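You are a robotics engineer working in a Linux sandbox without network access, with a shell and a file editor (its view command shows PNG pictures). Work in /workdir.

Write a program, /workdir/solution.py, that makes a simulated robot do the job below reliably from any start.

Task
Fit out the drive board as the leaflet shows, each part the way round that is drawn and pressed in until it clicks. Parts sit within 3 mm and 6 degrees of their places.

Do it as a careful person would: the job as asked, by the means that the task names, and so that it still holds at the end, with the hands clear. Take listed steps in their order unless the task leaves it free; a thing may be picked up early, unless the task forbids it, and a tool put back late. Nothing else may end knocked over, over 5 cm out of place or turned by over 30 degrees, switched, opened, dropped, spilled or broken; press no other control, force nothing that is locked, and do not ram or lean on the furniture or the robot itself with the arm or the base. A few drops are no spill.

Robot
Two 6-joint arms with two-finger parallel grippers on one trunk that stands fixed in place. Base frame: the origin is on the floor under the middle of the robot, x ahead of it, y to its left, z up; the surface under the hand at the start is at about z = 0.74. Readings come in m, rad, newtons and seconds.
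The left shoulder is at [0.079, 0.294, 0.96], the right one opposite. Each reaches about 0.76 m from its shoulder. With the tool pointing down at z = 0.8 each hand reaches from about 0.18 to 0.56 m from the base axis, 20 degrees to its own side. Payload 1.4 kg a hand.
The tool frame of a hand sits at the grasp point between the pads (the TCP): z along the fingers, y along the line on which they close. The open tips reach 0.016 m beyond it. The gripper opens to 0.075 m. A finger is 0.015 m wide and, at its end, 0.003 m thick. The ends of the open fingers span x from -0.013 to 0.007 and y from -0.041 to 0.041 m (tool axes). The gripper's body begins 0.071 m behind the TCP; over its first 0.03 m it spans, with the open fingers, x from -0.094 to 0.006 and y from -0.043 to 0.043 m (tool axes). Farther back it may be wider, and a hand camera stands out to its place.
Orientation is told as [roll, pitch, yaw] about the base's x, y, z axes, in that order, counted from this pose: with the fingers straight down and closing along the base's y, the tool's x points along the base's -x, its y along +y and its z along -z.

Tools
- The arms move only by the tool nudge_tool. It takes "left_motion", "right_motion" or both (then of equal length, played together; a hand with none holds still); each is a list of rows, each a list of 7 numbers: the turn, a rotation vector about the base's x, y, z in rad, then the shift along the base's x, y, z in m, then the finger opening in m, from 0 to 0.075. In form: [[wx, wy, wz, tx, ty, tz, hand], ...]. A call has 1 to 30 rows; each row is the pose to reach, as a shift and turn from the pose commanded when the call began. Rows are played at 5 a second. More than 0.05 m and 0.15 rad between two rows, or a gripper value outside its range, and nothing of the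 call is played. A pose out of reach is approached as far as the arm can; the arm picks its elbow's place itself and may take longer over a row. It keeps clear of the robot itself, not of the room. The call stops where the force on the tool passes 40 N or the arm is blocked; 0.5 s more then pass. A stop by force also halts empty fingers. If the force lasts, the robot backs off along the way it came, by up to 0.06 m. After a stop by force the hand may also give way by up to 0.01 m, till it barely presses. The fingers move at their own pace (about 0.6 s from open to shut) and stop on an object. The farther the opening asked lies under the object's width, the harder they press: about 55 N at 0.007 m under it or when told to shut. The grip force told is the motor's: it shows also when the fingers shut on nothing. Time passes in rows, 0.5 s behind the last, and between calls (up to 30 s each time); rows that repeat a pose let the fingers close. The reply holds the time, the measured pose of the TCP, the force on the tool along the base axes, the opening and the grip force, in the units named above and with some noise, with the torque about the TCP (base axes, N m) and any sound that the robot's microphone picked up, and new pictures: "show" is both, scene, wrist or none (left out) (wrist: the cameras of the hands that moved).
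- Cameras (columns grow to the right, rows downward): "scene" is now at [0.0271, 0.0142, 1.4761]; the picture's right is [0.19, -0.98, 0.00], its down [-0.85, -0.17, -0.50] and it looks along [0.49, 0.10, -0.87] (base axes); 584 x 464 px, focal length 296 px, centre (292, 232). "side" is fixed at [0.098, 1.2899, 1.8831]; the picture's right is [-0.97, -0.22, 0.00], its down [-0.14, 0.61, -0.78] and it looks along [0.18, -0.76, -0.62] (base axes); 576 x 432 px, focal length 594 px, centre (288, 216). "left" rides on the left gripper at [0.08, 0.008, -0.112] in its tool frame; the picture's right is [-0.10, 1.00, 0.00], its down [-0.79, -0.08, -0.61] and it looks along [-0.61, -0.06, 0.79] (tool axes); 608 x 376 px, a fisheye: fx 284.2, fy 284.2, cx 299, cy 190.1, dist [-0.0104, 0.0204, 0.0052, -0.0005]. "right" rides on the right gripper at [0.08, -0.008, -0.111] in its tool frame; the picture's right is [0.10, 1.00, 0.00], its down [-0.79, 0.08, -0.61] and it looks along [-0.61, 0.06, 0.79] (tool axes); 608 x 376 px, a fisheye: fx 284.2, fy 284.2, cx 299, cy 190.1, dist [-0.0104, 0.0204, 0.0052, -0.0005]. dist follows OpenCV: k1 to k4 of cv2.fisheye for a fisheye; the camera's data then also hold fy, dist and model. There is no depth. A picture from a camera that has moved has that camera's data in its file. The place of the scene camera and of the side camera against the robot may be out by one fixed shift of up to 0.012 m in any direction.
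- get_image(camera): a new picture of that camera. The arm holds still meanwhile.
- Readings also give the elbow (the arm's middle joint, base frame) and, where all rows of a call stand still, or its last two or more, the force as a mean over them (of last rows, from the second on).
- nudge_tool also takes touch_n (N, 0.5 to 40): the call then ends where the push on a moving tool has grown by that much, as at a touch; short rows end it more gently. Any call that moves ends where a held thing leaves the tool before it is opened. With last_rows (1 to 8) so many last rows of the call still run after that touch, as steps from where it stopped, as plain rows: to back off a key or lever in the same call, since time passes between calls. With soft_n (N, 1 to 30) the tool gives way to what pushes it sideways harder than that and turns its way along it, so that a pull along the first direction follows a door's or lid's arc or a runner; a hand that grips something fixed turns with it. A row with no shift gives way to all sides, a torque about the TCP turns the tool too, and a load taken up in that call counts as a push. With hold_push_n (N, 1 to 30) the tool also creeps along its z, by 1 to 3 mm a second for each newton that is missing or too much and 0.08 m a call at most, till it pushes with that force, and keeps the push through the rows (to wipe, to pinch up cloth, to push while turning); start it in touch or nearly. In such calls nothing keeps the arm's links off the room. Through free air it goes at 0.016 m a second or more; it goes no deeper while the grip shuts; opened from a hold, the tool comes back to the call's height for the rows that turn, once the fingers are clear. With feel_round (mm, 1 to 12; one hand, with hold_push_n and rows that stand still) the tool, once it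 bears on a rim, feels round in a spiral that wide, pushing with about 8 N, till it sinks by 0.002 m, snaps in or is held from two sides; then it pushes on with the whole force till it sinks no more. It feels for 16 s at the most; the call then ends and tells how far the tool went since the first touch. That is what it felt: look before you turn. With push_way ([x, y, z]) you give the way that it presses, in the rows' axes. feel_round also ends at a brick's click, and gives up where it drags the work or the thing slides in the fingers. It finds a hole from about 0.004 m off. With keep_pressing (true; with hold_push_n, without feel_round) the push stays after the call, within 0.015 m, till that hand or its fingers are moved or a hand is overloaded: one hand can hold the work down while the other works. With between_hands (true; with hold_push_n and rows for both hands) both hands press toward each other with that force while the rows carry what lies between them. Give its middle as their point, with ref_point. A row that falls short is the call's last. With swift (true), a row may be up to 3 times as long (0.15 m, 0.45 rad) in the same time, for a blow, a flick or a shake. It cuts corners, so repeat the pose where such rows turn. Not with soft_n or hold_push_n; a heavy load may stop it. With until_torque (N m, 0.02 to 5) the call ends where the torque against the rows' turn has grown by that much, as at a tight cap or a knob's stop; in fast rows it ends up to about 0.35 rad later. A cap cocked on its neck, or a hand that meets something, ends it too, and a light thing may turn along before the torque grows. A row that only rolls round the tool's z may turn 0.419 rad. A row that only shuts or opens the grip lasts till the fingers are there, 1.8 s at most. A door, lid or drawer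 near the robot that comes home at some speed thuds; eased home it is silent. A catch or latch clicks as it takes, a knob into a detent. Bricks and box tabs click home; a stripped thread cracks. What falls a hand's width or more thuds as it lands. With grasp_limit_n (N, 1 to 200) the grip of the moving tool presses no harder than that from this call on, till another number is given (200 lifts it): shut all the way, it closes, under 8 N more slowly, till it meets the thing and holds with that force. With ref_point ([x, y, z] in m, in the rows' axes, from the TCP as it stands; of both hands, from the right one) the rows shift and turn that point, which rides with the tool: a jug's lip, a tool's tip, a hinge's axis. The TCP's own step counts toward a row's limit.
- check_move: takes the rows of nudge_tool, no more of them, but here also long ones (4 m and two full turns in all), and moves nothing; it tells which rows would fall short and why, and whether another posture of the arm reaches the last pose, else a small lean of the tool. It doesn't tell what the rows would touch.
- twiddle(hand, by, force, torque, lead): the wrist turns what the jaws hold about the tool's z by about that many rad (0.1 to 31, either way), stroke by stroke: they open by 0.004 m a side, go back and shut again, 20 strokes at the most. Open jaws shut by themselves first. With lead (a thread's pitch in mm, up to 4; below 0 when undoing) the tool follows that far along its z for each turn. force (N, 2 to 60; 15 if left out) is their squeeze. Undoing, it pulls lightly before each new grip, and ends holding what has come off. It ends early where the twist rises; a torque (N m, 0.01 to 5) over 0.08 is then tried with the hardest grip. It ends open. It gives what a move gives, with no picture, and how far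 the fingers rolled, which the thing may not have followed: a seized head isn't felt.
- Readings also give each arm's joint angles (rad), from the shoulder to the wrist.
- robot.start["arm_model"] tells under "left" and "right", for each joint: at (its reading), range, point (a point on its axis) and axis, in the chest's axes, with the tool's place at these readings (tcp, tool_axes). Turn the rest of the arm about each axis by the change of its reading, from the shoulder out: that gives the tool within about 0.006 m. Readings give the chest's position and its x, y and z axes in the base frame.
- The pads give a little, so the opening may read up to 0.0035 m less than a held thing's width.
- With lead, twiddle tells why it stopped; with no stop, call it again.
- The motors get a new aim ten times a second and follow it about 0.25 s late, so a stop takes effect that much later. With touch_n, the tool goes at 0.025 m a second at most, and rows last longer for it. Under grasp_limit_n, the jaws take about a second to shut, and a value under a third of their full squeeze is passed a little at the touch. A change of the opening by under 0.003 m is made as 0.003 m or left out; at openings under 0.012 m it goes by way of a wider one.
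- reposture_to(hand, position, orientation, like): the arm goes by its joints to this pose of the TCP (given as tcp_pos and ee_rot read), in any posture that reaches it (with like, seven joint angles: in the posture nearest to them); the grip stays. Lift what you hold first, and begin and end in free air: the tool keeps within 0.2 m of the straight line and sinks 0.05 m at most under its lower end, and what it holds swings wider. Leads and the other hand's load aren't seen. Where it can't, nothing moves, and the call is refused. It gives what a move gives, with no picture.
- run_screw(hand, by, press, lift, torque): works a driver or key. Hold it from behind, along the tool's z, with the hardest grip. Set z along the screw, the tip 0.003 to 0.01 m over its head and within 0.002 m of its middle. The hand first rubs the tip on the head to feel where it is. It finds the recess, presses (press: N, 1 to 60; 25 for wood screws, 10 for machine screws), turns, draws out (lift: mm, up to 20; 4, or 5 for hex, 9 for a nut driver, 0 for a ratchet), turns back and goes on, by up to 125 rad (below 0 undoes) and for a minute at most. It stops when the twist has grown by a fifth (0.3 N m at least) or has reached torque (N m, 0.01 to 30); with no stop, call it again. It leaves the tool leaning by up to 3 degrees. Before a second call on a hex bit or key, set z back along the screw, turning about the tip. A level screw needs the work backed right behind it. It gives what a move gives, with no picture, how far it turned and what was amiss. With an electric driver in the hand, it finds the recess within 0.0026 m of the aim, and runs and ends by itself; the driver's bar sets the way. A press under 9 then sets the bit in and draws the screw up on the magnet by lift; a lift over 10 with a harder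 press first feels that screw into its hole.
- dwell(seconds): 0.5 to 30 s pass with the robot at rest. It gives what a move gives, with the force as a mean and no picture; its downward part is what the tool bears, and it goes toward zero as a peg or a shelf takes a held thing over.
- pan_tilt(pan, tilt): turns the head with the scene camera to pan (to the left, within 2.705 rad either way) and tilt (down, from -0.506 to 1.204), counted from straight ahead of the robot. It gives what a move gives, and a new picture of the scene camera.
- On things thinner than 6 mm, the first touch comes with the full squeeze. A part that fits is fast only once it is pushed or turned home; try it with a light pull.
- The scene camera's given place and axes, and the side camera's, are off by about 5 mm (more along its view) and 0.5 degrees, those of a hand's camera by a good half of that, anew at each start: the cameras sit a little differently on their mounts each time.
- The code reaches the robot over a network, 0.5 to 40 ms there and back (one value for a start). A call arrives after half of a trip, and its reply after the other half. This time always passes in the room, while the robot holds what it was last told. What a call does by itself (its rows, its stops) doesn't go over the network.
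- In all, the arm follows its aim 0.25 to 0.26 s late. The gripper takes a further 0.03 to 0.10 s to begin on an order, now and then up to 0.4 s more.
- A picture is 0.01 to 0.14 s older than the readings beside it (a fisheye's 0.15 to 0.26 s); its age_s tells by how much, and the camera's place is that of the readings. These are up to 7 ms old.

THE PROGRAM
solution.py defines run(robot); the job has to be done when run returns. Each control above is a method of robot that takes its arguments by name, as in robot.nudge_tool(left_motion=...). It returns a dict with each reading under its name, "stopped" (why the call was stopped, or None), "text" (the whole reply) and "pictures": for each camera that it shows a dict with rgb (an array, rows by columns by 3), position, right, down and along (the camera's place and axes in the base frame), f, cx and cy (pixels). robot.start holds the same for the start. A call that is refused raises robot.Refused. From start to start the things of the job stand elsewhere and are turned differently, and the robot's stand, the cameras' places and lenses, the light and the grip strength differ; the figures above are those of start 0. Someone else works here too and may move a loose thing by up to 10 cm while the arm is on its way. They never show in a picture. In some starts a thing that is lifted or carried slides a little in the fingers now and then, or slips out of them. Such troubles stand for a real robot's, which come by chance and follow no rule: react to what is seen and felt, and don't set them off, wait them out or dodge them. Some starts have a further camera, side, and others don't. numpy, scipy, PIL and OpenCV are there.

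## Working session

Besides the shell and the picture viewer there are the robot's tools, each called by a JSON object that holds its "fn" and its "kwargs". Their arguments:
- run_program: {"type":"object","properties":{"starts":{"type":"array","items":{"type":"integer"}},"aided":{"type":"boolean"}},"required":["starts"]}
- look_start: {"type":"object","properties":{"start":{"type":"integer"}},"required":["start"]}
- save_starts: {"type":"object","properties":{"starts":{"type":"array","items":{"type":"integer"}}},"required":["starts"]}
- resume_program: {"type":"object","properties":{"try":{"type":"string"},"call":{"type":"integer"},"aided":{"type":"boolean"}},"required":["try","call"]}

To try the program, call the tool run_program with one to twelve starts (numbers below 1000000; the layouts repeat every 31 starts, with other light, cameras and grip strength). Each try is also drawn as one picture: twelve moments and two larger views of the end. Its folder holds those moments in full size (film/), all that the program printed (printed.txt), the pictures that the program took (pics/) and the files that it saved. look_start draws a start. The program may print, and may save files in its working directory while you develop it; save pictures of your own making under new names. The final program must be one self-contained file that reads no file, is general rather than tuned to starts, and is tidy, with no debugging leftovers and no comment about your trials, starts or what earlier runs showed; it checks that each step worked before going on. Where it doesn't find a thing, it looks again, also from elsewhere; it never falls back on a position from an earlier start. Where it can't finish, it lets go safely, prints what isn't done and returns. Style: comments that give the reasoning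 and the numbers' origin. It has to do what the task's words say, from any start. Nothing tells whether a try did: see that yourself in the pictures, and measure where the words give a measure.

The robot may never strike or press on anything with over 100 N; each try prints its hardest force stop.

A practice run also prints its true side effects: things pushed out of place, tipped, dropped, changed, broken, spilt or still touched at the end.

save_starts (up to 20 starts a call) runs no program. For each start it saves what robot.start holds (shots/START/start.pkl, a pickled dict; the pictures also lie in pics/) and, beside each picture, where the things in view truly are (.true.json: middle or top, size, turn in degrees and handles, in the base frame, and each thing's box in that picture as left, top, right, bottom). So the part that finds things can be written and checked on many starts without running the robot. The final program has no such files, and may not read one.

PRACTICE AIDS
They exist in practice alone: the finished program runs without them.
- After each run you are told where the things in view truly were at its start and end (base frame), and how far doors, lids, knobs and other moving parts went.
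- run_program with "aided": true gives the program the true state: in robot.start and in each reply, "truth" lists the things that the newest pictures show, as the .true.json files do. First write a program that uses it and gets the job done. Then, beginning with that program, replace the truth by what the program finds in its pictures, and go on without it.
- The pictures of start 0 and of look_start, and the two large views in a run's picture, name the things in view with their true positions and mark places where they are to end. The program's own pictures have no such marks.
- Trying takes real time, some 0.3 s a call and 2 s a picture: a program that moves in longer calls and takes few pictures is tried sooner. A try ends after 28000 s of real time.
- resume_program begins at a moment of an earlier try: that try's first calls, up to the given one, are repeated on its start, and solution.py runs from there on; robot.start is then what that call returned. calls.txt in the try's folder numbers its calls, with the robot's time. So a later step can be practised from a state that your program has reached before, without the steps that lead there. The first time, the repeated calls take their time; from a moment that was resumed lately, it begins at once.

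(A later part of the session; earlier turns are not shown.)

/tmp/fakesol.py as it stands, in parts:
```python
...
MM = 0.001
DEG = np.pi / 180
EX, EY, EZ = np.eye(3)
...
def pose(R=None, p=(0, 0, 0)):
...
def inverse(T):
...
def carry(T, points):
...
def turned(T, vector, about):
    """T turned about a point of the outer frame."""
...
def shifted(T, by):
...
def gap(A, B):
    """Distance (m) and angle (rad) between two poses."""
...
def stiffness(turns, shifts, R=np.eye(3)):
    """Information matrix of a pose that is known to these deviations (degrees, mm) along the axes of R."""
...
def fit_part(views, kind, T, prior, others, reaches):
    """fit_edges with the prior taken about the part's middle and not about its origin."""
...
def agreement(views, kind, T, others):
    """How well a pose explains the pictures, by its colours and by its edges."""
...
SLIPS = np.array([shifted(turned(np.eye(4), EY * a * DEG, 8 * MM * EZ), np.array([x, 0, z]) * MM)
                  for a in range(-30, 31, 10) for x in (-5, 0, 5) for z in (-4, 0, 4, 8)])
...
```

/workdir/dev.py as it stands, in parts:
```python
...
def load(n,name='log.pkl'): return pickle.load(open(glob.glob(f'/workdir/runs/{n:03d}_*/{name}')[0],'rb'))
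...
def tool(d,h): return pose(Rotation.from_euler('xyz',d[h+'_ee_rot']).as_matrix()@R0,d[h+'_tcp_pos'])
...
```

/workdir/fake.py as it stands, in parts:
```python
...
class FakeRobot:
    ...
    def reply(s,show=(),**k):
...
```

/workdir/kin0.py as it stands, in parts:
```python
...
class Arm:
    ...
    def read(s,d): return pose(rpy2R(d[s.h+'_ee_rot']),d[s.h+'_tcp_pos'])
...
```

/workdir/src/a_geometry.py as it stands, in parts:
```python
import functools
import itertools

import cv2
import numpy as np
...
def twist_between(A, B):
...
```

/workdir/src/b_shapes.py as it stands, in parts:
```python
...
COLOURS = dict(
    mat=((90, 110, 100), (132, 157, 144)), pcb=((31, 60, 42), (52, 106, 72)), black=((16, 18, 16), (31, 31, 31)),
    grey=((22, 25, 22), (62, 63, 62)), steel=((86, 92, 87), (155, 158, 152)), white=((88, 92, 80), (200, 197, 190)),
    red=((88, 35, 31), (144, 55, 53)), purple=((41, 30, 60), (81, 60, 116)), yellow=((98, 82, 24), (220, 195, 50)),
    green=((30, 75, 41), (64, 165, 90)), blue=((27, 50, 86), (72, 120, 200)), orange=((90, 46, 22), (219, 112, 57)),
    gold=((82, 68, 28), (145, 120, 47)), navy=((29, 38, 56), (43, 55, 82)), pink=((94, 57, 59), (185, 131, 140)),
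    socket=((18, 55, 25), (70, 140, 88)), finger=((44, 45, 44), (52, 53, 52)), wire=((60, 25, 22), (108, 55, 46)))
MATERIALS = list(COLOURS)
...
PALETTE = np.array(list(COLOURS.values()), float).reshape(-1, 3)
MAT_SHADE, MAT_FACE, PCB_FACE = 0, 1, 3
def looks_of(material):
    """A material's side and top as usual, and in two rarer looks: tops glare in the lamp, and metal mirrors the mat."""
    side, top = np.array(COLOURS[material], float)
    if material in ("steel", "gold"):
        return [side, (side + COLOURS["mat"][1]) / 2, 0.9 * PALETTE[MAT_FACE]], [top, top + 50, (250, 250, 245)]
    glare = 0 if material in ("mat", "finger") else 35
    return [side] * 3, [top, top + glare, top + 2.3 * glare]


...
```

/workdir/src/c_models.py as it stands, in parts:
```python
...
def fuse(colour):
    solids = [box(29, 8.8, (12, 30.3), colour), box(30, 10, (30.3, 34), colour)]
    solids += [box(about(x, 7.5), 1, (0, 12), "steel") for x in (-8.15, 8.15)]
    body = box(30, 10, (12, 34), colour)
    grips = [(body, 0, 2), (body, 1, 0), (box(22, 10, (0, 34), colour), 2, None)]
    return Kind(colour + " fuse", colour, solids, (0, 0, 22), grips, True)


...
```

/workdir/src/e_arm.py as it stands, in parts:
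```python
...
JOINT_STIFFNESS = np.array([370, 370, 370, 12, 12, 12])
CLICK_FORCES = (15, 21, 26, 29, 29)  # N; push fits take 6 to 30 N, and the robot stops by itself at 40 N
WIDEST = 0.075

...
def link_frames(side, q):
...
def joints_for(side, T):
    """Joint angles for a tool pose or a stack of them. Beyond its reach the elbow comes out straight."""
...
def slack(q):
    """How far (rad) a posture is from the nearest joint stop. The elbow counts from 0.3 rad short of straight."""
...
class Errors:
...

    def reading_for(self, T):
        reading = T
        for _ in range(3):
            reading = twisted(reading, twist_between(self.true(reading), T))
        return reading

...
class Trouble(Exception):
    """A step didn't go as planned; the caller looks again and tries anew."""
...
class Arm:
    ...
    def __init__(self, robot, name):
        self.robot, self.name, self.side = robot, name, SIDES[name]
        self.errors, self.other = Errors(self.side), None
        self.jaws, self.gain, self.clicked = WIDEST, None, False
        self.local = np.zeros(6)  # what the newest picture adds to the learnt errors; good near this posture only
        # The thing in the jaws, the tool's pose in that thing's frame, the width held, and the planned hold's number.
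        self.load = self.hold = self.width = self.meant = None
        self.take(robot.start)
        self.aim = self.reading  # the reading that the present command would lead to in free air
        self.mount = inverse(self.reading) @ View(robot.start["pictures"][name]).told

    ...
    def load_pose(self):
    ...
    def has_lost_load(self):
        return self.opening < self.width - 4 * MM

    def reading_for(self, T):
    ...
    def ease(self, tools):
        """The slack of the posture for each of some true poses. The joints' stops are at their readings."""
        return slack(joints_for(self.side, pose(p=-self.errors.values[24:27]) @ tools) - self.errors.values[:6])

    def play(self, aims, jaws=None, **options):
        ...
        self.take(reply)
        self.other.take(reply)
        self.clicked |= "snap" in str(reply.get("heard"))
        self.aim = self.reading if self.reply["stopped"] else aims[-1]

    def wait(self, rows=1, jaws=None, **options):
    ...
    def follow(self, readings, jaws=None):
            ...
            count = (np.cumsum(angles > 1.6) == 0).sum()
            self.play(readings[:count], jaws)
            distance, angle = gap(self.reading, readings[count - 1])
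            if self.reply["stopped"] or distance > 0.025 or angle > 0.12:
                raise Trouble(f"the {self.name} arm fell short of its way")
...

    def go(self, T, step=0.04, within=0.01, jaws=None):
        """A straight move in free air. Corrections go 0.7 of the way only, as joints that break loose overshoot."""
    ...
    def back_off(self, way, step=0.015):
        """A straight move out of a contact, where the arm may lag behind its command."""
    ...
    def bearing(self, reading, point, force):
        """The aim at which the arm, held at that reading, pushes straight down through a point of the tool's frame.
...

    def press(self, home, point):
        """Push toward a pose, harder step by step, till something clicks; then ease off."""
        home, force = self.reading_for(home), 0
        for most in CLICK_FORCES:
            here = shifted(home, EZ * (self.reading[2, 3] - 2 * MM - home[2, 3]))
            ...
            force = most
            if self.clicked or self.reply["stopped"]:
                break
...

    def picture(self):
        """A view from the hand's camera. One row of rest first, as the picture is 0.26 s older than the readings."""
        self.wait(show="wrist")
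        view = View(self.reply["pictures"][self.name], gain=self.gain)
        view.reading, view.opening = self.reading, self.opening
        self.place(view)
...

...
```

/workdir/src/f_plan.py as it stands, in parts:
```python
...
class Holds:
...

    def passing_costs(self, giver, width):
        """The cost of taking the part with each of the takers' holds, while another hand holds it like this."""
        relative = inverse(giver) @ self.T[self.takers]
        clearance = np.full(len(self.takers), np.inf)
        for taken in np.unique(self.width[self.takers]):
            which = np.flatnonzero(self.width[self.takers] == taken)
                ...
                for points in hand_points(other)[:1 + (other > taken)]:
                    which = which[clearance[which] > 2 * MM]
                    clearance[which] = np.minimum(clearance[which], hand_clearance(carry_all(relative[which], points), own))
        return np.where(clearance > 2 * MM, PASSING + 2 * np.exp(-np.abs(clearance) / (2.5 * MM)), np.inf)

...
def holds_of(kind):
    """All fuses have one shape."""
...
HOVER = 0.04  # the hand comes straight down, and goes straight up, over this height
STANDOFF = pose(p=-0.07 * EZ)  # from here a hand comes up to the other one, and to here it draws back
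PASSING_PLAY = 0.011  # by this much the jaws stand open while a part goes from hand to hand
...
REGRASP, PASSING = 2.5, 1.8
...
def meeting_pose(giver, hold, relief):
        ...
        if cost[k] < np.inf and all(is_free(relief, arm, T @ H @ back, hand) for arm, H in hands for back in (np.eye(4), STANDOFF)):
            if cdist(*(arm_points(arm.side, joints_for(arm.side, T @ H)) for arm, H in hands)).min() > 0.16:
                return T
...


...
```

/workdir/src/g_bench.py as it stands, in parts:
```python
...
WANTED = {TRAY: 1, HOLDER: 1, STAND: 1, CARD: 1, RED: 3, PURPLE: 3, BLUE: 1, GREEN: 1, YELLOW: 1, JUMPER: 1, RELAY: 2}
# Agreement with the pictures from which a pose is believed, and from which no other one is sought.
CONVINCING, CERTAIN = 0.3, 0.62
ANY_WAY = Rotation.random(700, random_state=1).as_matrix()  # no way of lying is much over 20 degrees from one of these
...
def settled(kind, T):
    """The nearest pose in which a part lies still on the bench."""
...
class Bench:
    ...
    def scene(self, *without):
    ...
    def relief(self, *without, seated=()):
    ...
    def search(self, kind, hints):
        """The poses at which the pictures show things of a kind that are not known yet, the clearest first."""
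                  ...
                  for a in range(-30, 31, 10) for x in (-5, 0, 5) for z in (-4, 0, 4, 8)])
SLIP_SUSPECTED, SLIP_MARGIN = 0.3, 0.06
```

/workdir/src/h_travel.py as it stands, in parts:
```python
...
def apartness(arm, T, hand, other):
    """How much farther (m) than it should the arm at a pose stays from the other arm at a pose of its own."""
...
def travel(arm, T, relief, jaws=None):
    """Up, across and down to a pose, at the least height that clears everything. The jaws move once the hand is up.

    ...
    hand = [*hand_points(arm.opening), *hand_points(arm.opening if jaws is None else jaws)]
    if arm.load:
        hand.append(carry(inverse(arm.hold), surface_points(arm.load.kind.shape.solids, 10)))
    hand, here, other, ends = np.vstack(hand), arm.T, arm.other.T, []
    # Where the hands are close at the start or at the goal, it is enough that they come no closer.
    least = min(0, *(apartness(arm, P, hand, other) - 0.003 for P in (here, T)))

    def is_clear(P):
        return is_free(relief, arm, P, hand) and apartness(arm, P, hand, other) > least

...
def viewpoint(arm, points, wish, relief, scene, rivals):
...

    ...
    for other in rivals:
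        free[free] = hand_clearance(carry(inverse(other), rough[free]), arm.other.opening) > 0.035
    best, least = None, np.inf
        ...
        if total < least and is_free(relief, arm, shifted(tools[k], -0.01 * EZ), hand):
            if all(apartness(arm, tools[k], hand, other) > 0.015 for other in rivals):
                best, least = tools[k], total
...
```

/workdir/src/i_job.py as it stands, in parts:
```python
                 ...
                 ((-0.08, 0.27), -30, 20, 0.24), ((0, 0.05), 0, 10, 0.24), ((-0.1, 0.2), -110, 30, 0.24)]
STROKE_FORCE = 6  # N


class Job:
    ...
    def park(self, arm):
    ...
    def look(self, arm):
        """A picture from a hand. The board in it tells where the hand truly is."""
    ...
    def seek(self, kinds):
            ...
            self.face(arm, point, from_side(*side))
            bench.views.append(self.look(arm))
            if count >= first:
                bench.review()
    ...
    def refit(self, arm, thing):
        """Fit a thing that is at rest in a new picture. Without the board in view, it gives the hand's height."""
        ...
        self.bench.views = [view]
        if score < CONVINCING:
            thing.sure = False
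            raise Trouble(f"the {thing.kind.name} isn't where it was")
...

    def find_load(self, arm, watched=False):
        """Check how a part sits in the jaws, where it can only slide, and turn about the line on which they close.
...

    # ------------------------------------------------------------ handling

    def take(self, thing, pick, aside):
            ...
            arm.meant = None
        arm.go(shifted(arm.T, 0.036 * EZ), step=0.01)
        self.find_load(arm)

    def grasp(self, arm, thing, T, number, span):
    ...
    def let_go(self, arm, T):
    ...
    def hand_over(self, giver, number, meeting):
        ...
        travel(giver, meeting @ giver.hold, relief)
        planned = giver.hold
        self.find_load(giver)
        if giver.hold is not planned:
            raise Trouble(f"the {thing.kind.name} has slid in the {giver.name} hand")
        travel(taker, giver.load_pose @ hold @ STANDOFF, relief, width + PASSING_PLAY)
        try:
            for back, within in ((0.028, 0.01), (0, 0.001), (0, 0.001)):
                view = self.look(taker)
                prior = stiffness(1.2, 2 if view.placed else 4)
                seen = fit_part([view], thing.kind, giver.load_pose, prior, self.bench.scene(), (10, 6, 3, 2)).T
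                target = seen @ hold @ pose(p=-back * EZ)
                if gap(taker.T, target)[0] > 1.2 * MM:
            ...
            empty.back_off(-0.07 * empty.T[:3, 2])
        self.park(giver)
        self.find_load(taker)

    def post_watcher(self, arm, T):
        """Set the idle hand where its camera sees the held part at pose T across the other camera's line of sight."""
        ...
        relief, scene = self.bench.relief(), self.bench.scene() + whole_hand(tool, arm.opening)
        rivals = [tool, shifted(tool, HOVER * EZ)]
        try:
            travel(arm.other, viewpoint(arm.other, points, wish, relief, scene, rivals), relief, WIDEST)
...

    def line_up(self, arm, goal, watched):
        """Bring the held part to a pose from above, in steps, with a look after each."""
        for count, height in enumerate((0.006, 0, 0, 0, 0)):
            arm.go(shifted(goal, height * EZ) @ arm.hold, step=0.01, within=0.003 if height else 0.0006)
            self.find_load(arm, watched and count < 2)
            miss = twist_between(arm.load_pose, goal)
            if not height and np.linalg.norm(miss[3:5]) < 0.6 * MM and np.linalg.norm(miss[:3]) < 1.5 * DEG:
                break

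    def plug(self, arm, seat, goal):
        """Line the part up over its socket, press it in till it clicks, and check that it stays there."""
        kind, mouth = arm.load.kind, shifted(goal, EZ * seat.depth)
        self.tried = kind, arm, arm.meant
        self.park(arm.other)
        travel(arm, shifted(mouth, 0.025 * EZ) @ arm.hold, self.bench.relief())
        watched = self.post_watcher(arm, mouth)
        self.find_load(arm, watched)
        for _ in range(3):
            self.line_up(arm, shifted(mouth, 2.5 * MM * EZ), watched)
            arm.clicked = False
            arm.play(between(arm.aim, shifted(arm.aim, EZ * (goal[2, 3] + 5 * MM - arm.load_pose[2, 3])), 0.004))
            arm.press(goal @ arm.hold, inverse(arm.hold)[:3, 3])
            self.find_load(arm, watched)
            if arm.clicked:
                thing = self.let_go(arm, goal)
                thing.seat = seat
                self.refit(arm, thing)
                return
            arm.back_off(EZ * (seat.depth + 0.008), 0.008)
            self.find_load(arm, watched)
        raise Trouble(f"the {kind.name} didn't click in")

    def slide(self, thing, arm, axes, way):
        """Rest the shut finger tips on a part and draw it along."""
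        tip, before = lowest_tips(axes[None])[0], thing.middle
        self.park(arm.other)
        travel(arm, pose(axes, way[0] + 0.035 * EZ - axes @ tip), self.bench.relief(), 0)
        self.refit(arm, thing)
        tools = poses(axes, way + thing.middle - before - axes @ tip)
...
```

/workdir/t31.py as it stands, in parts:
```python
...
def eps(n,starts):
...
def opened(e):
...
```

```bash
cd /workdir && cp -r src src_v3 && python3 - <<'E'
import re
def sub(f,a,b):
    s=open(f).read(); assert s.count(a)==1,(f,a,s.count(a)); open(f,'w').write(s.replace(a,b))
sub('src/b_shapes.py','''wire=((60, 25, 22), (108, 55, 46)))''','''wire=((60, 25, 22), (108, 55, 46)),
    blade=((70, 75, 71), (135, 139, 134)))''')
sub('src/b_shapes.py','''in two rarer looks: tops glare in the lamp, and metal mirrors the mat."""
    side, top = np.array(COLOURS[material], float)
''','''in two rarer looks: tops glare in the lamp, and metal mirrors what is near."""
    side, top = np.array(COLOURS[material], float)
    if material == "blade":
        return [side, 0.35 * side, 0.9 * PALETTE[MAT_FACE]], [top, 0.35 * top, top + 85]
''')
sub('src/c_models.py','''(0, 12), "steel") for x in (-8.15''','''(0, 12), "blade") for x in (-8.15''')
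sub('src/e_arm.py','''        reading = T
        for _ in range(3):''','''        reading = link_frames(self.side, self.joints_for(T))[6]
        for _ in range(3):''')
sub('src/e_arm.py','''    def reading_for(self, T):
        reading = link''','''    def joints_for(self, tools):
        """Roughly what the joints read at a true pose, or at a stack of them."""
        return joints_for(self.side, pose(p=-self.values[24:27]) @ tools) - self.values[:6]

    def reading_for(self, T):
        reading = link''')
sub('src/e_arm.py','''slack(joints_for(self.side, pose(p=-self.errors.values[24:27]) @ tools) - self.errors.values[:6])''','''slack(self.errors.joints_for(tools))''')
E
cat > t32.py <<'E'
from t31 import *
rows={}
for e in eps(13,(4,9,11,14,17,20)):
    if 'fuse' not in e['name']: continue
    vs,tr=opened(e); k=e['k']; T0=e['T']@inverse(e['H0'])
    T=fit_part(vs,k,T0,stiffness((3,4,2),(2.5,.6,2.5),e['T']),vs[0].scene,(6,3,2)).T
    rows.setdefault((k.name,e['w']),[]).append(agreement(vs,k,T,vs[0].scene))
for k,a in sorted(rows.items()): print(k,len(a),np.percentile(a,[0,10,50,90]))
E
python3 t32.py
```

```text
('blue fuse', False) 42 [0.09 0.26 0.4  0.67]
('blue fuse', True) 28 [0.21 0.44 0.5  0.58]
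('green fuse', False) 47 [0.1  0.18 0.46 0.72]
('green fuse', True) 28 [0.31 0.35 0.45 0.6 ]
('yellow fuse', False) 32 [0.27 0.33 0.47 0.62]
('yellow fuse', True) 24 [0.21 0.27 0.45 0.56]
```

```bash
cd /workdir && cat > t39.py <<'E'
from t31 import *
rng=np.random.default_rng(0)
def fit_load(views,kind,T0,tool,others,prior,SUS,MAR):
    def fitted(start):
        T = fit_part(views, kind, start, prior, others, (6, 3, 2)).T
        return agreement(views, kind, T, others), T
    score,T=fitted(T0); first=score; 
    starts = sorted(tool @ SLIPS @ inverse(tool)@T0, key=lambda S: -agreement(views, kind, S, others))
    alt=max([fitted(S) for S in starts[:4]],key=lambda p:p[0])
    return (score,T),alt
out=[]
for i,e in enumerate(eps(13,map(int,sys.argv[2:]))):
    if not e['w'] or e['ev']!='plug': continue
    vs,tr=opened(e); k=e['k']; tool=e['T']; T0=tool@inverse(e['H0']); others=vs[0].scene
    prior=stiffness((3,4,2),(2.5,.6,2.5),tool)
    def err(T): 
        d=(carry(T,k.middle)-tr[0])/MM; return f"{np.linalg.norm(d):4.1f}mm {np.arccos(min(1,T[2,2]))/DEG-tr[1]:+3.0f}d"
    a,b=fit_load(vs,k,T0,tool,others,prior,0,0)
    line=f"{e['s']} {e['t']:4.0f} {k.name[:8]:8} was {err(T0)} | {a[0]:.2f} {err(a[1])} alt {b[0]-a[0]:+.2f} {err(b[1])}"
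    S=shifted(turned(np.eye(4),EY*rng.uniform(-20,20)*DEG,8*MM*EZ),np.array([rng.uniform(-4,4),0,rng.uniform(-7,2)])*MM)
    T2=tool@S@inverse(tool)@a[1]; c,d=fit_load(vs,k,T2,tool,others,prior,0,0)
    g=lambda T:f"{np.linalg.norm(carry(T,k.middle)-carry(a[1],k.middle))/MM:4.1f} {gap(T,a[1])[1]/DEG:2.0f}"
    print(line,f"|| slip {g(T2)} -> {c[0]:.2f} {g(c[1])} alt {d[0]:.2f} {g(d[1])}",flush=True)
E
(python3 t39.py 13 4 9 11 > /tmp/a.txt & python3 t39.py 13 14 17 20 > /tmp/b.txt; wait); cat /tmp/a.txt /tmp/b.txt
```

```text
4   92 processo was  1.0mm  +0d | 0.53  0.7mm  +1d alt +0.00  0.7mm  +1d || slip  6.4  5 -> 0.53  0.0  0 alt 0.53  0.0  0
4  202 red driv was  1.9mm  +1d | 0.48  0.5mm  +0d alt +0.00  0.6mm  +1d || slip  1.1 19 -> 0.21  2.5 16 alt 0.48  0.1  1
4  250 red driv was  1.0mm  +1d | 0.56  0.4mm  +1d alt +0.00  0.4mm  +0d || slip  3.3  4 -> 0.56  0.0  0 alt 0.56  0.0  0
4  301 red driv was  0.7mm  -1d | 0.60  0.8mm  -1d alt +0.02  0.8mm  +0d || slip  8.4 17 -> 0.46  1.4 15 alt 0.62  0.0  1
4  409 purple d was  1.5mm  +0d | 0.46  0.4mm  +1d alt +0.00  0.5mm  +1d || slip  1.7 14 -> 0.27  1.4  9 alt 0.46  0.1  0
4  461 purple d was  0.9mm  -1d | 0.48  0.6mm  -0d alt +0.00  0.6mm  -0d || slip  2.2 13 -> 0.40  1.3  4 alt 0.48  0.2  1
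4  516 purple d was  0.4mm  -1d | 0.57  0.6mm  +0d alt +0.01  0.7mm  +1d || slip  7.1  8 -> 0.24  4.3  5 alt 0.57  0.2  1
4  593 blue fus was  1.3mm  -3d | 0.53  0.5mm  -0d alt +0.00  0.5mm  -0d || slip  2.3 15 -> 0.53  0.1  1 alt 0.54  0.1  1
4  683 green fu was  2.0mm -11d | 0.53  1.1mm  -7d alt +0.00  1.1mm  -6d || slip  1.9  5 -> 0.53  0.2  1 alt 0.53  0.2  1
4  840 yellow f was  1.3mm  -2d | 0.59  0.7mm  -1d alt +0.00  0.7mm  -1d || slip  5.6 19 -> 0.32  1.6 15 alt 0.59  0.1  0
4  927 relay    was  0.8mm  -0d | 0.66  0.8mm  -1d alt +0.00  0.8mm  -1d || slip  5.7  8 -> 0.31  5.8  3 alt 0.66  0.1  0
4 1000 relay    was  0.6mm  +0d | 0.65  0.3mm  +0d alt +0.00  0.3mm  +0d || slip  5.0  9 -> 0.63  0.3  1 alt 0.65  0.1  0
4 1123 loop jum was  0.4mm  -0d | 0.53  0.5mm  +2d alt +0.00  0.5mm  +2d || slip  3.3  1 -> 0.53  0.1  1 alt 0.52  0.2  1
9 1116 processo was  1.3mm  -1d | 0.58  1.0mm  -1d alt +0.00  1.0mm  -1d || slip  4.8  6 -> 0.58  0.1  0 alt 0.58  0.1  0
9 1180 red driv was  2.5mm  +0d | 0.62  0.9mm  +0d alt +0.00  0.9mm  +0d || slip  4.1  4 -> 0.63  0.0  0 alt 0.62  0.0  0
9 1222 red driv was  1.3mm  +0d | 0.58  0.7mm  +0d alt +0.01  0.6mm  +0d || slip  4.2 16 -> 0.45  1.0  4 alt 0.58  0.1  0
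9 1278 red driv was  1.5mm  +0d | 0.54  0.5mm  +0d alt +0.00  0.6mm  +0d || slip  1.5 17 -> 0.30  0.8 11 alt 0.54  0.0  0
9 1328 purple d was  2.0mm  -0d | 0.52  0.8mm  -1d alt +0.00  0.7mm  -0d || slip  5.5 10 -> 0.51  0.2  1 alt 0.52  0.0  0
9 1400 purple d was  2.8mm  +0d | 0.56  0.4mm  +1d alt +0.00  0.4mm  +1d || slip  4.2  7 -> 0.55  0.1  1 alt 0.56  0.0  0
9 1492 purple d was  1.8mm  -1d | 0.46  0.7mm  +0d alt +0.00  0.7mm  +0d || slip  7.7 12 -> 0.15  4.7  1 alt 0.46  0.0  0
9 1609 blue fus was  3.7mm  -2d | 0.50  0.3mm  -1d alt +0.00  0.3mm  -1d || slip  6.5  4 -> 0.24  7.9  2 alt 0.50  0.2  1
9 1669 green fu was  1.1mm  -1d | 0.81  1.1mm  -0d alt +0.00  1.1mm  -0d || slip  1.5  3 -> 0.80  0.0  0 alt 0.80  0.0  0
9 1845 yellow f was  3.0mm  -2d | 0.43  0.7mm  -0d alt -0.01  0.8mm  +0d || slip  3.8 12 -> 0.36  0.9  5 alt 0.43  0.1  0
9 1970 relay    was  0.8mm  -3d | 0.57  0.5mm  -1d alt +0.00  0.4mm  -1d || slip  3.8 16 -> 0.51  0.3  3 alt 0.58  0.1  0
9 2079 relay    was  0.5mm  -1d | 0.62  0.6mm  -1d alt +0.00  0.6mm  -1d || slip  3.8  2 -> 0.62  0.0  0 alt 0.63  0.1  0
9 2996 relay    was  1.4mm  -1d | 0.68  0.8mm  +0d alt +0.00  0.8mm  +0d || slip  2.2  3 -> 0.68  0.0  0 alt 0.68  0.0  0
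9 3074 loop jum was  0.9mm  -1d | 0.56  0.6mm  +0d alt +0.00  0.6mm  +0d || slip  2.7 18 -> 0.50  0.1  3 alt 0.55  0.0  0
11  169 processo was  0.2mm  -1d | 0.55  0.4mm  -0d alt +0.00  0.4mm  -0d || slip  0.2  0 -> 0.55  0.0  0 alt 0.55  0.0  0
11  254 red driv was  1.4mm  +0d | 0.58  1.0mm  +0d alt +0.00  1.0mm  +0d || slip  1.5  3 -> 0.58  0.0  0 alt 0.58  0.0  0
11  302 red driv was  0.8mm  -1d | 0.63  0.5mm  -0d alt +0.00  0.5mm  -0d || slip  3.5 17 -> 0.57  0.2  1 alt 0.63  0.0  0
11  382 red driv was  1.3mm  +0d | 0.59  0.6mm  +1d alt +0.00  0.6mm  +1d || slip 10.6 17 -> 0.12 11.0 21 alt 0.59  0.0  0
11  437 purple d was  1.8mm  +0d | 0.62  0.5mm  +0d alt +0.00  0.4mm  +0d || slip  6.1 15 -> 0.62  0.2  1 alt 0.62  0.0  0
11  490 purple d was  1.6mm  -1d | 0.67  0.4mm  -0d alt +0.01  0.4mm  -0d || slip  2.0 14 -> 0.56  1.4  5 alt 0.68  0.1  0
11  578 purple d was  2.0mm  +0d | 0.68  1.0mm  +0d alt +0.00  1.0mm  +0d || slip  6.9 13 -> 0.42  2.9  6 alt 0.67  0.0  0
11  676 blue fus was  1.6mm  -1d | 0.48  0.5mm  +0d alt +0.00  0.5mm  +0d || slip  7.8 12 -> 0.32  6.1 10 alt 0.49  0.0  0
11  825 green fu was  0.5mm  -1d | 0.59  0.4mm  +1d alt +0.00  0.4mm  +1d || slip  1.2  2 -> 0.59  0.1  0 alt 0.59  0.1  0
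14   93 processo was  1.3mm  -1d | 0.38  1.1mm  -0d alt +0.00  1.1mm  -0d || slip  6.1  5 -> 0.38  0.0  0 alt 0.37  0.0  0
14  154 red driv was  1.7mm  -1d | 0.48  0.4mm  +1d alt +0.01  0.4mm  +1d || slip  1.0 19 -> 0.49  0.1  1 alt 0.49  0.1  0
14  209 red driv was  2.1mm  +0d | 0.33  1.1mm  +1d alt +0.00  0.9mm  +0d || slip  3.3  4 -> 0.32  0.0  0 alt 0.33  0.2  1
14  266 red driv was  1.7mm  +0d | 0.52  0.5mm  +1d alt +0.00  0.6mm  +1d || slip 10.0 17 -> 0.28  7.4 10 alt 0.53  0.0  0
14  319 purple d was  1.6mm  +0d | 0.39  0.6mm  +2d alt +0.00  0.6mm  +2d || slip  1.5 14 -> 0.28  1.1  6 alt 0.39  0.1  0
14  384 purple d was  1.8mm  -1d | 0.30  0.5mm  +0d alt +0.00  0.6mm  +0d || slip  2.6 13 -> 0.25  2.1  9 alt 0.30  0.1  1
14  461 purple d was  1.3mm  +0d | 0.53  0.9mm  +0d alt +0.00  0.9mm  +0d || slip  7.5  8 -> 0.11 11.0 13 alt 0.54  0.1  1
14  661 blue fus was  0.7mm  -1d | 0.53  0.5mm  -0d alt +0.00  0.5mm  -0d || slip  3.7 15 -> 0.28  3.0 19 alt 0.53  0.1  0
14  746 green fu was  2.4mm  -2d | 0.41  0.7mm  -1d alt +0.00  0.7mm  -1d || slip  2.1  5 -> 0.41  0.1  0 alt 0.42  0.3  2
14  921 yellow f was  1.9mm  -1d | 0.43  0.8mm  +0d alt +0.01  0.8mm  +0d || slip  5.0 19 -> 0.27  2.0 21 alt 0.44  0.2  1
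14 1011 relay    was  0.5mm  -1d | 0.47  0.5mm  -0d alt +0.00  0.5mm  -0d || slip  5.9  8 -> 0.28  4.9 10 alt 0.47  0.0  0
14 1109 relay    was  1.2mm  -1d | 0.47  0.5mm  +0d alt +0.00  0.4mm  +0d || slip  4.7  9 -> 0.47  0.2  0 alt 0.47  0.1  0
14 1198 loop jum was  1.2mm  -2d | 0.55  1.0mm  -1d alt +0.01  1.1mm  -0d || slip  3.3  1 -> 0.57  0.1  0 alt 0.56  0.2  1
17   96 processo was  0.4mm  +0d | 0.65  0.7mm  +0d alt +0.00  0.7mm  +0d || slip  3.6  6 -> 0.64  0.0  0 alt 0.65  0.0  0
17  148 red driv was  1.1mm  -0d | 0.64  0.8mm  -1d alt +0.00  0.8mm  -0d || slip  3.5  4 -> 0.64  0.0  0 alt 0.65  0.0  0
17  196 red driv was  1.3mm  +0d | 0.57  1.0mm  +1d alt +0.00  1.0mm  +1d || slip  1.5 16 -> 0.57  0.0  1 alt 0.58  0.0  0
17  242 red driv was  1.3mm  +0d | 0.64  0.7mm  +1d alt +0.00  0.7mm  +1d || slip  1.2 17 -> 0.63  0.1  1 alt 0.64  0.0  0
17  324 purple d was  0.2mm  -1d | 0.67  0.2mm  -0d alt +0.00  0.2mm  -0d || slip  6.7 10 -> 0.66  0.1  1 alt 0.68  0.0  0
17  367 purple d was  0.9mm  -0d | 0.70  0.7mm  -0d alt +0.00  0.7mm  +0d || slip  4.9  7 -> 0.69  0.1  0 alt 0.70  0.0  0
17  424 purple d was  0.8mm  -1d | 0.73  0.5mm  -0d alt +0.00  0.5mm  -0d || slip  7.9 12 -> 0.44  1.7 12 alt 0.73  0.0  0
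17  610 blue fus was  2.1mm  -6d | 0.75  0.9mm  -1d alt +0.01  1.1mm  -2d || slip  6.9  4 -> 0.30  7.2  2 alt 0.77  0.4  1
17  726 green fu was  1.1mm  -2d | 0.52  0.6mm  -0d alt +0.00  0.6mm  -0d || slip  1.4  3 -> 0.51  0.2  1 alt 0.52  0.0  0
17  809 yellow f was  2.3mm  -0d | 0.56  0.8mm  +0d alt +0.00  0.7mm  +1d || slip  3.3 12 -> 0.57  0.3  2 alt 0.56  0.1  0
17  891 relay    was  0.8mm  +1d | 0.67  0.5mm  +1d alt +0.00  0.5mm  +1d || slip  3.7 16 -> 0.58  0.3  5 alt 0.67  0.1  0
17  977 relay    was  0.5mm  +0d | 0.63  0.6mm  +1d alt +0.00  0.6mm  +1d || slip  4.0  2 -> 0.62  0.1  0 alt 0.62  0.1  0
17 1052 loop jum was  1.7mm  -1d | 0.64  0.7mm  -0d alt +0.02  0.9mm  +3d || slip  1.9  3 -> 0.64  0.1  1 alt 0.65  0.3  3
20   95 processo was  0.6mm  +1d | 0.68  0.6mm  +0d alt +0.00  0.5mm  +0d || slip  2.4 18 -> 0.68  0.1  0 alt 0.68  0.1  0
20  157 red driv was  1.9mm  +0d | 0.58  0.9mm  +1d alt +0.00  0.9mm  +1d || slip  0.2  0 -> 0.57  0.0  0 alt 0.58  0.1  0
20  208 red driv was  0.9mm  +0d | 0.52  0.3mm  +1d alt +0.00  0.3mm  +1d || slip  1.4  3 -> 0.52  0.0  0 alt 0.52  0.0  0
20  252 red driv was  0.9mm  +0d | 0.70  0.5mm  +1d alt +0.00  0.5mm  +1d || slip  2.7 17 -> 0.70  0.0  0 alt 0.71  0.0  0
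20  303 purple d was  1.2mm  +0d | 0.47  0.4mm  +1d alt +0.00  0.4mm  +1d || slip 10.4 17 -> 0.25  1.9 12 alt 0.47  0.1  1
20  351 purple d was  0.7mm  -1d | 0.61  0.5mm  -0d alt +0.00  0.5mm  +0d || slip  6.7 15 -> 0.52  0.6  2 alt 0.61  0.1  0
20  405 purple d was  0.5mm  -1d | 0.67  0.2mm  -0d alt +0.00  0.2mm  -0d || slip  1.5 14 -> 0.66  0.0  0 alt 0.67  0.0  0
20  491 blue fus was  0.6mm  +0d | 0.51  0.6mm  +2d alt +0.00  0.6mm  +2d || slip  5.8 13 -> 0.28  2.3 11 alt 0.52  0.3  1
20  940 yellow f was  3.7mm -21d | 0.55  0.4mm  -3d alt +0.06  0.6mm  +0d || slip  8.1 12 -> 0.39  1.5  6 alt 0.61  0.4  3
```

```bash
cd /workdir && python3 - <<'E'
def sub(f,a,b):
    s=open(f).read(); assert s.count(a)==1,(f,a,s.count(a)); open(f,'w').write(s.replace(a,b))
def between(f,a,b,new):
    s=open(f).read(); i=s.index(a); j=s.index(b,i); open(f,'w').write(s[:i]+new+s[j:])
A='src/e_arm.py'; J='src/i_job.py'; P='src/f_plan.py'; G='src/g_bench.py'; H='src/h_travel.py'
sub('src/a_geometry.py','import itertools\n','import itertools\nimport re\n')
sub(A,'''CLICK_FORCES = (15, 21, 26, 29, 29)  # N; push fits take 6 to 30 N, and the robot stops by itself at 40 N
''','')
sub(A,'''self.jaws, self.gain, self.clicked = WIDEST, None, False''','''self.jaws, self.gain, self.clicked, self.hindered = WIDEST, None, False, False''')
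sub(A,'''        return self.opening < self.width - 4 * MM
''','''        return self.load is not None and self.opening < self.width - 4 * MM

    def check_load(self):
        if self.has_lost_load:
            raise Trouble(f"the {self.load.kind.name} has slipped out of the {self.name} hand")
''')
sub(A,'''        self.aim = self.reading if self.reply["stopped"] else aims[-1]
''','''        # A row that the arm can't reach ends the call, and only the reply's text tells so.
        short = re.search(r"out of reach.*?row (\\d+)", reply["text"])
        self.hindered |= bool(short)
        self.aim = self.reading if reply["stopped"] else [self.aim, *aims][int(short[1]) - 1 if short else -1]
''')
sub(A,'''            self.play(readings[:count], jaws)
''','''            self.play(readings[:count], jaws)
            self.check_load()
''')
sub(A,'''    def press(self, home, point):
        """Push toward a pose, harder step by step, till something clicks; then ease off."""
        home, force = self.reading_for(home), 0
        for most in CLICK_FORCES:''','''    def press(self, home, point, forces):
        """Push toward a pose, harder step by step, till something clicks; then ease off."""
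        home, force = self.reading_for(home), 0
        for most in forces:''')
sub(A,'''            if self.clicked or self.reply["stopped"]:''','''            if self.clicked or self.hindered or self.reply["stopped"]:''')
sub(A,'''        self.wait(show="wrist")
''','''        self.wait(show="wrist")
        self.check_load()
''')
sub(G,'''SLIP_SUSPECTED, SLIP_MARGIN = 0.3, 0.06
''','')
sub(G,'''# Agreement with the pictures from which a pose is believed, and from which no other one is sought.
CONVINCING, CERTAIN = 0.3, 0.62''','''# Agreement with the pictures from which a thing is still there, is believed when new, and is sought no further.
PRESENT, CONVINCING, CERTAIN = 0.13, 0.3, 0.62''')
sub(J,'''        if score < CONVINCING:
            thing.sure''','''        if score < PRESENT:
            thing.sure''')
between(J,'    def find_load(','    # ------------------------------------------------------------ handling','''    def find_load(self, arm, slips=()):
        """Measure how a part sits in the jaws, starting from the known hold and from the likeliest of some slips.

        That takes both hands' cameras: the holding hand's own one judges depth too poorly.
        """
        views = [self.look(arm), self.look(arm.other)]
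        kind, others, tool = arm.load.kind, self.bench.scene(), arm.T
        starts = sorted((tool @ slip @ inverse(arm.hold) for slip in slips), key=lambda T: -agreement(views, kind, T, others))
        # Between the pads it slides and turns about the line on which they close, and it rocks a little.
        prior = stiffness((3, 4, 2), (2.5, 0.6, 2.5), tool)
        fits = [fit_part(views, kind, T, prior, others, (6, 3, 2)).T for T in [arm.load_pose] + starts[:4]]
        scores = np.array([agreement(views, kind, T, others) for T in fits])
        scores[0] += 0.03  # a slip has to be clearly better
        if scores.max() > PRESENT:
            arm.hold = inverse(fits[scores.argmax()]) @ tool
        return scores.max()

''')
sub(J,'''        arm.go(shifted(arm.T, 0.036 * EZ), step=0.01)
        self.find_load(arm)
''','''        arm.go(shifted(arm.T, 0.036 * EZ), step=0.01)
''')
sub(J,'''        self.find_load(arm)
        arm.go(T @ arm.hold, step=0.008''','''        self.look(arm)
        arm.go(T @ arm.hold, step=0.008''')
between(J,'        planned = giver.hold\n','            for back, within in','''        travel(taker, giver.load_pose @ hold @ STANDOFF, relief, width + PASSING_PLAY)
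        self.find_load(giver, SLIPS)
        holds = holds_of(thing.kind)
        if holds.passing_costs(giver.hold, giver.width, -MM)[holds.takers == number] == np.inf:
            raise Trouble(f"the {thing.kind.name} has slid in the {giver.name} hand")
        try:
''')
sub(J,'''        self.park(giver)
        self.find_load(taker)
''','''        self.park(giver)
''')
sub(J,'''        rivals = [tool, shifted(tool, HOVER * EZ)]
''','''        # The robot keeps its arms apart by their commands, and the command of a press lies well beyond the part.
        rivals = [tool, shifted(tool, HOVER * EZ), arm.bearing(shifted(tool, -0.01 * EZ), inverse(arm.hold)[:3, 3], 25)]
''')
between(J,'    def line_up(','    def slide(','''    def line_up(self, arm, goal, watched):
        """Bring the held part to a pose from above, in steps, with a look after each."""
        for count, height in enumerate((0.006, 0, 0, 0)):
            arm.go(shifted(goal, height * EZ) @ arm.hold, step=0.01, within=0.003 if height else 0.0006)
            if watched and count < 2:
                self.find_load(arm)
            else:
                self.look(arm)
            miss = twist_between(arm.load_pose, goal)
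            if not height and np.linalg.norm(miss[3:5]) < 0.7 * MM and np.linalg.norm(miss[:3]) < 1.5 * DEG:
                break

    def plug(self, arm, seat, goal):
        """Line the part up over its socket, press it in till it clicks, and check that it stays there."""
        kind, mouth = arm.load.kind, shifted(goal, EZ * seat.depth)
        self.tried = kind, arm, arm.meant
        self.park(arm.other)
        travel(arm, shifted(mouth, 0.025 * EZ) @ arm.hold, self.bench.relief())
        watched = self.post_watcher(arm, mouth)
        for forces in CLICK_FORCES:
            if watched:
                self.find_load(arm, SLIPS)
            self.line_up(arm, shifted(mouth, 2.5 * MM * EZ), watched)
            arm.clicked = arm.hindered = False
            arm.play(between(arm.aim, shifted(arm.aim, EZ * (goal[2, 3] + 5 * MM - arm.load_pose[2, 3])), 0.004))
            arm.press(goal @ arm.hold, inverse(arm.hold)[:3, 3], forces)
            if arm.clicked:
                thing = self.let_go(arm, goal)
                thing.seat = seat
                self.refit(arm, thing)
                return
            arm.back_off(EZ * (seat.depth + 0.008), 0.008)
            if arm.hindered:
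                self.park(arm.other)
                watched = False
        raise Trouble(f"the {kind.name} didn't click in")

''')
sub(J,'''STROKE_FORCE = 6  # N
''','''# The steps of force (N) in each attempt. Push fits take 6 to 30 N, but a part that won't go mostly sits on the rim,
# so only the last attempt uses it all.
CLICK_FORCES = [(15, 21, 25), (15, 21, 25), (15, 21, 26, 30)]
''')
sub(J,'''            if arm.load:
                arm.wait(2)
                if arm.has_lost_load:
                    thing, arm.load = arm.load, None
                    thing.T, thing.sure = settled(thing.kind, arm.T @ inverse(arm.hold)), False
                    self.bench.things.append(thing)
                    self.bench.views, self.tried = [], None
''','''            if arm.load:
                arm.wait(2)
            if arm.has_lost_load:
                thing, arm.load = arm.load, None
                thing.T, thing.sure = settled(thing.kind, arm.load_pose), False
                self.bench.things.append(thing)
                self.bench.views, self.tried = [], None
''')
sub(P,'''    def passing_costs(self, giver, width):
        """The cost of taking the part with each of the takers' holds, while another hand holds it like this."""
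        relative = inverse(giver) @ self.T[self.takers]
        clearance = np.full(len(self.takers), np.inf)
''','''    def passing_costs(self, giver, width, need=2 * MM):
        """The cost of taking the part with each of the takers' holds, while another hand holds it like this.

        The robot doesn't let its hands come together if they point much the same way.
        """
        relative = inverse(giver) @ self.T[self.takers]
        clearance = np.where(relative[:, 2, 2] < np.cos(75 * DEG), np.inf, -1)
''')
sub(P,'which = which[clearance[which] > 2 * MM]','which = which[clearance[which] > need]')
sub(P,'np.where(clearance > 2 * MM, PASSING','np.where(clearance > need, PASSING')
sub(P,'for arm, H in hands)).min() > 0.16:','for arm, H in hands)).min() > 0.195:')
sub(H,'''apartness(arm, tools[k], hand, other) > 0.015''','''apartness(arm, tools[k], hand, other) > 0.035''')
sub(H,'''arm.other.opening) > 0.035''','''arm.other.opening) > 0.055''')
E
grep -n "load_pose\|\.hold\b" src/i_job.py | wc -l; sed -n '/def hand_over/,/def post_watcher/p' src/i_job.py
```

```text
21
    def hand_over(self, giver, number, meeting):
        """The other hand comes up along its fingers, guided by its own camera, and shuts before this one opens."""
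        taker, thing, relief = giver.other, giver.load, self.bench.relief()
        hold, width = holds_of(thing.kind).T[number], holds_of(thing.kind).width[number]
        self.tried = thing.kind, taker, number
        self.park(taker)
        travel(giver, meeting @ giver.hold, relief)
        travel(taker, giver.load_pose @ hold @ STANDOFF, relief, width + PASSING_PLAY)
        self.find_load(giver, SLIPS)
        holds = holds_of(thing.kind)
        if holds.passing_costs(giver.hold, giver.width, -MM)[holds.takers == number] == np.inf:
            raise Trouble(f"the {thing.kind.name} has slid in the {giver.name} hand")
        try:
            for back, within in ((0.028, 0.01), (0, 0.001), (0, 0.001)):
                view = self.look(taker)
                prior = stiffness(1.2, 2 if view.placed else 4)
                seen = fit_part([view], thing.kind, giver.load_pose, prior, self.bench.scene(), (10, 6, 3, 2)).T
                target = seen @ hold @ pose(p=-back * EZ)
                if gap(taker.T, target)[0] > 1.2 * MM:
                    taker.go(target, step=0.012, within=within)
            self.grasp(taker, thing, seen, number, width)
            giver.load, thing.sure = None, True
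            giver.wait(3, jaws=giver.width + PASSING_PLAY)
        finally:
            empty = taker if giver.load else giver
            empty.back_off(-0.07 * empty.T[:3, 2])
        self.park(giver)

    def post_watcher(self, arm, T):
```

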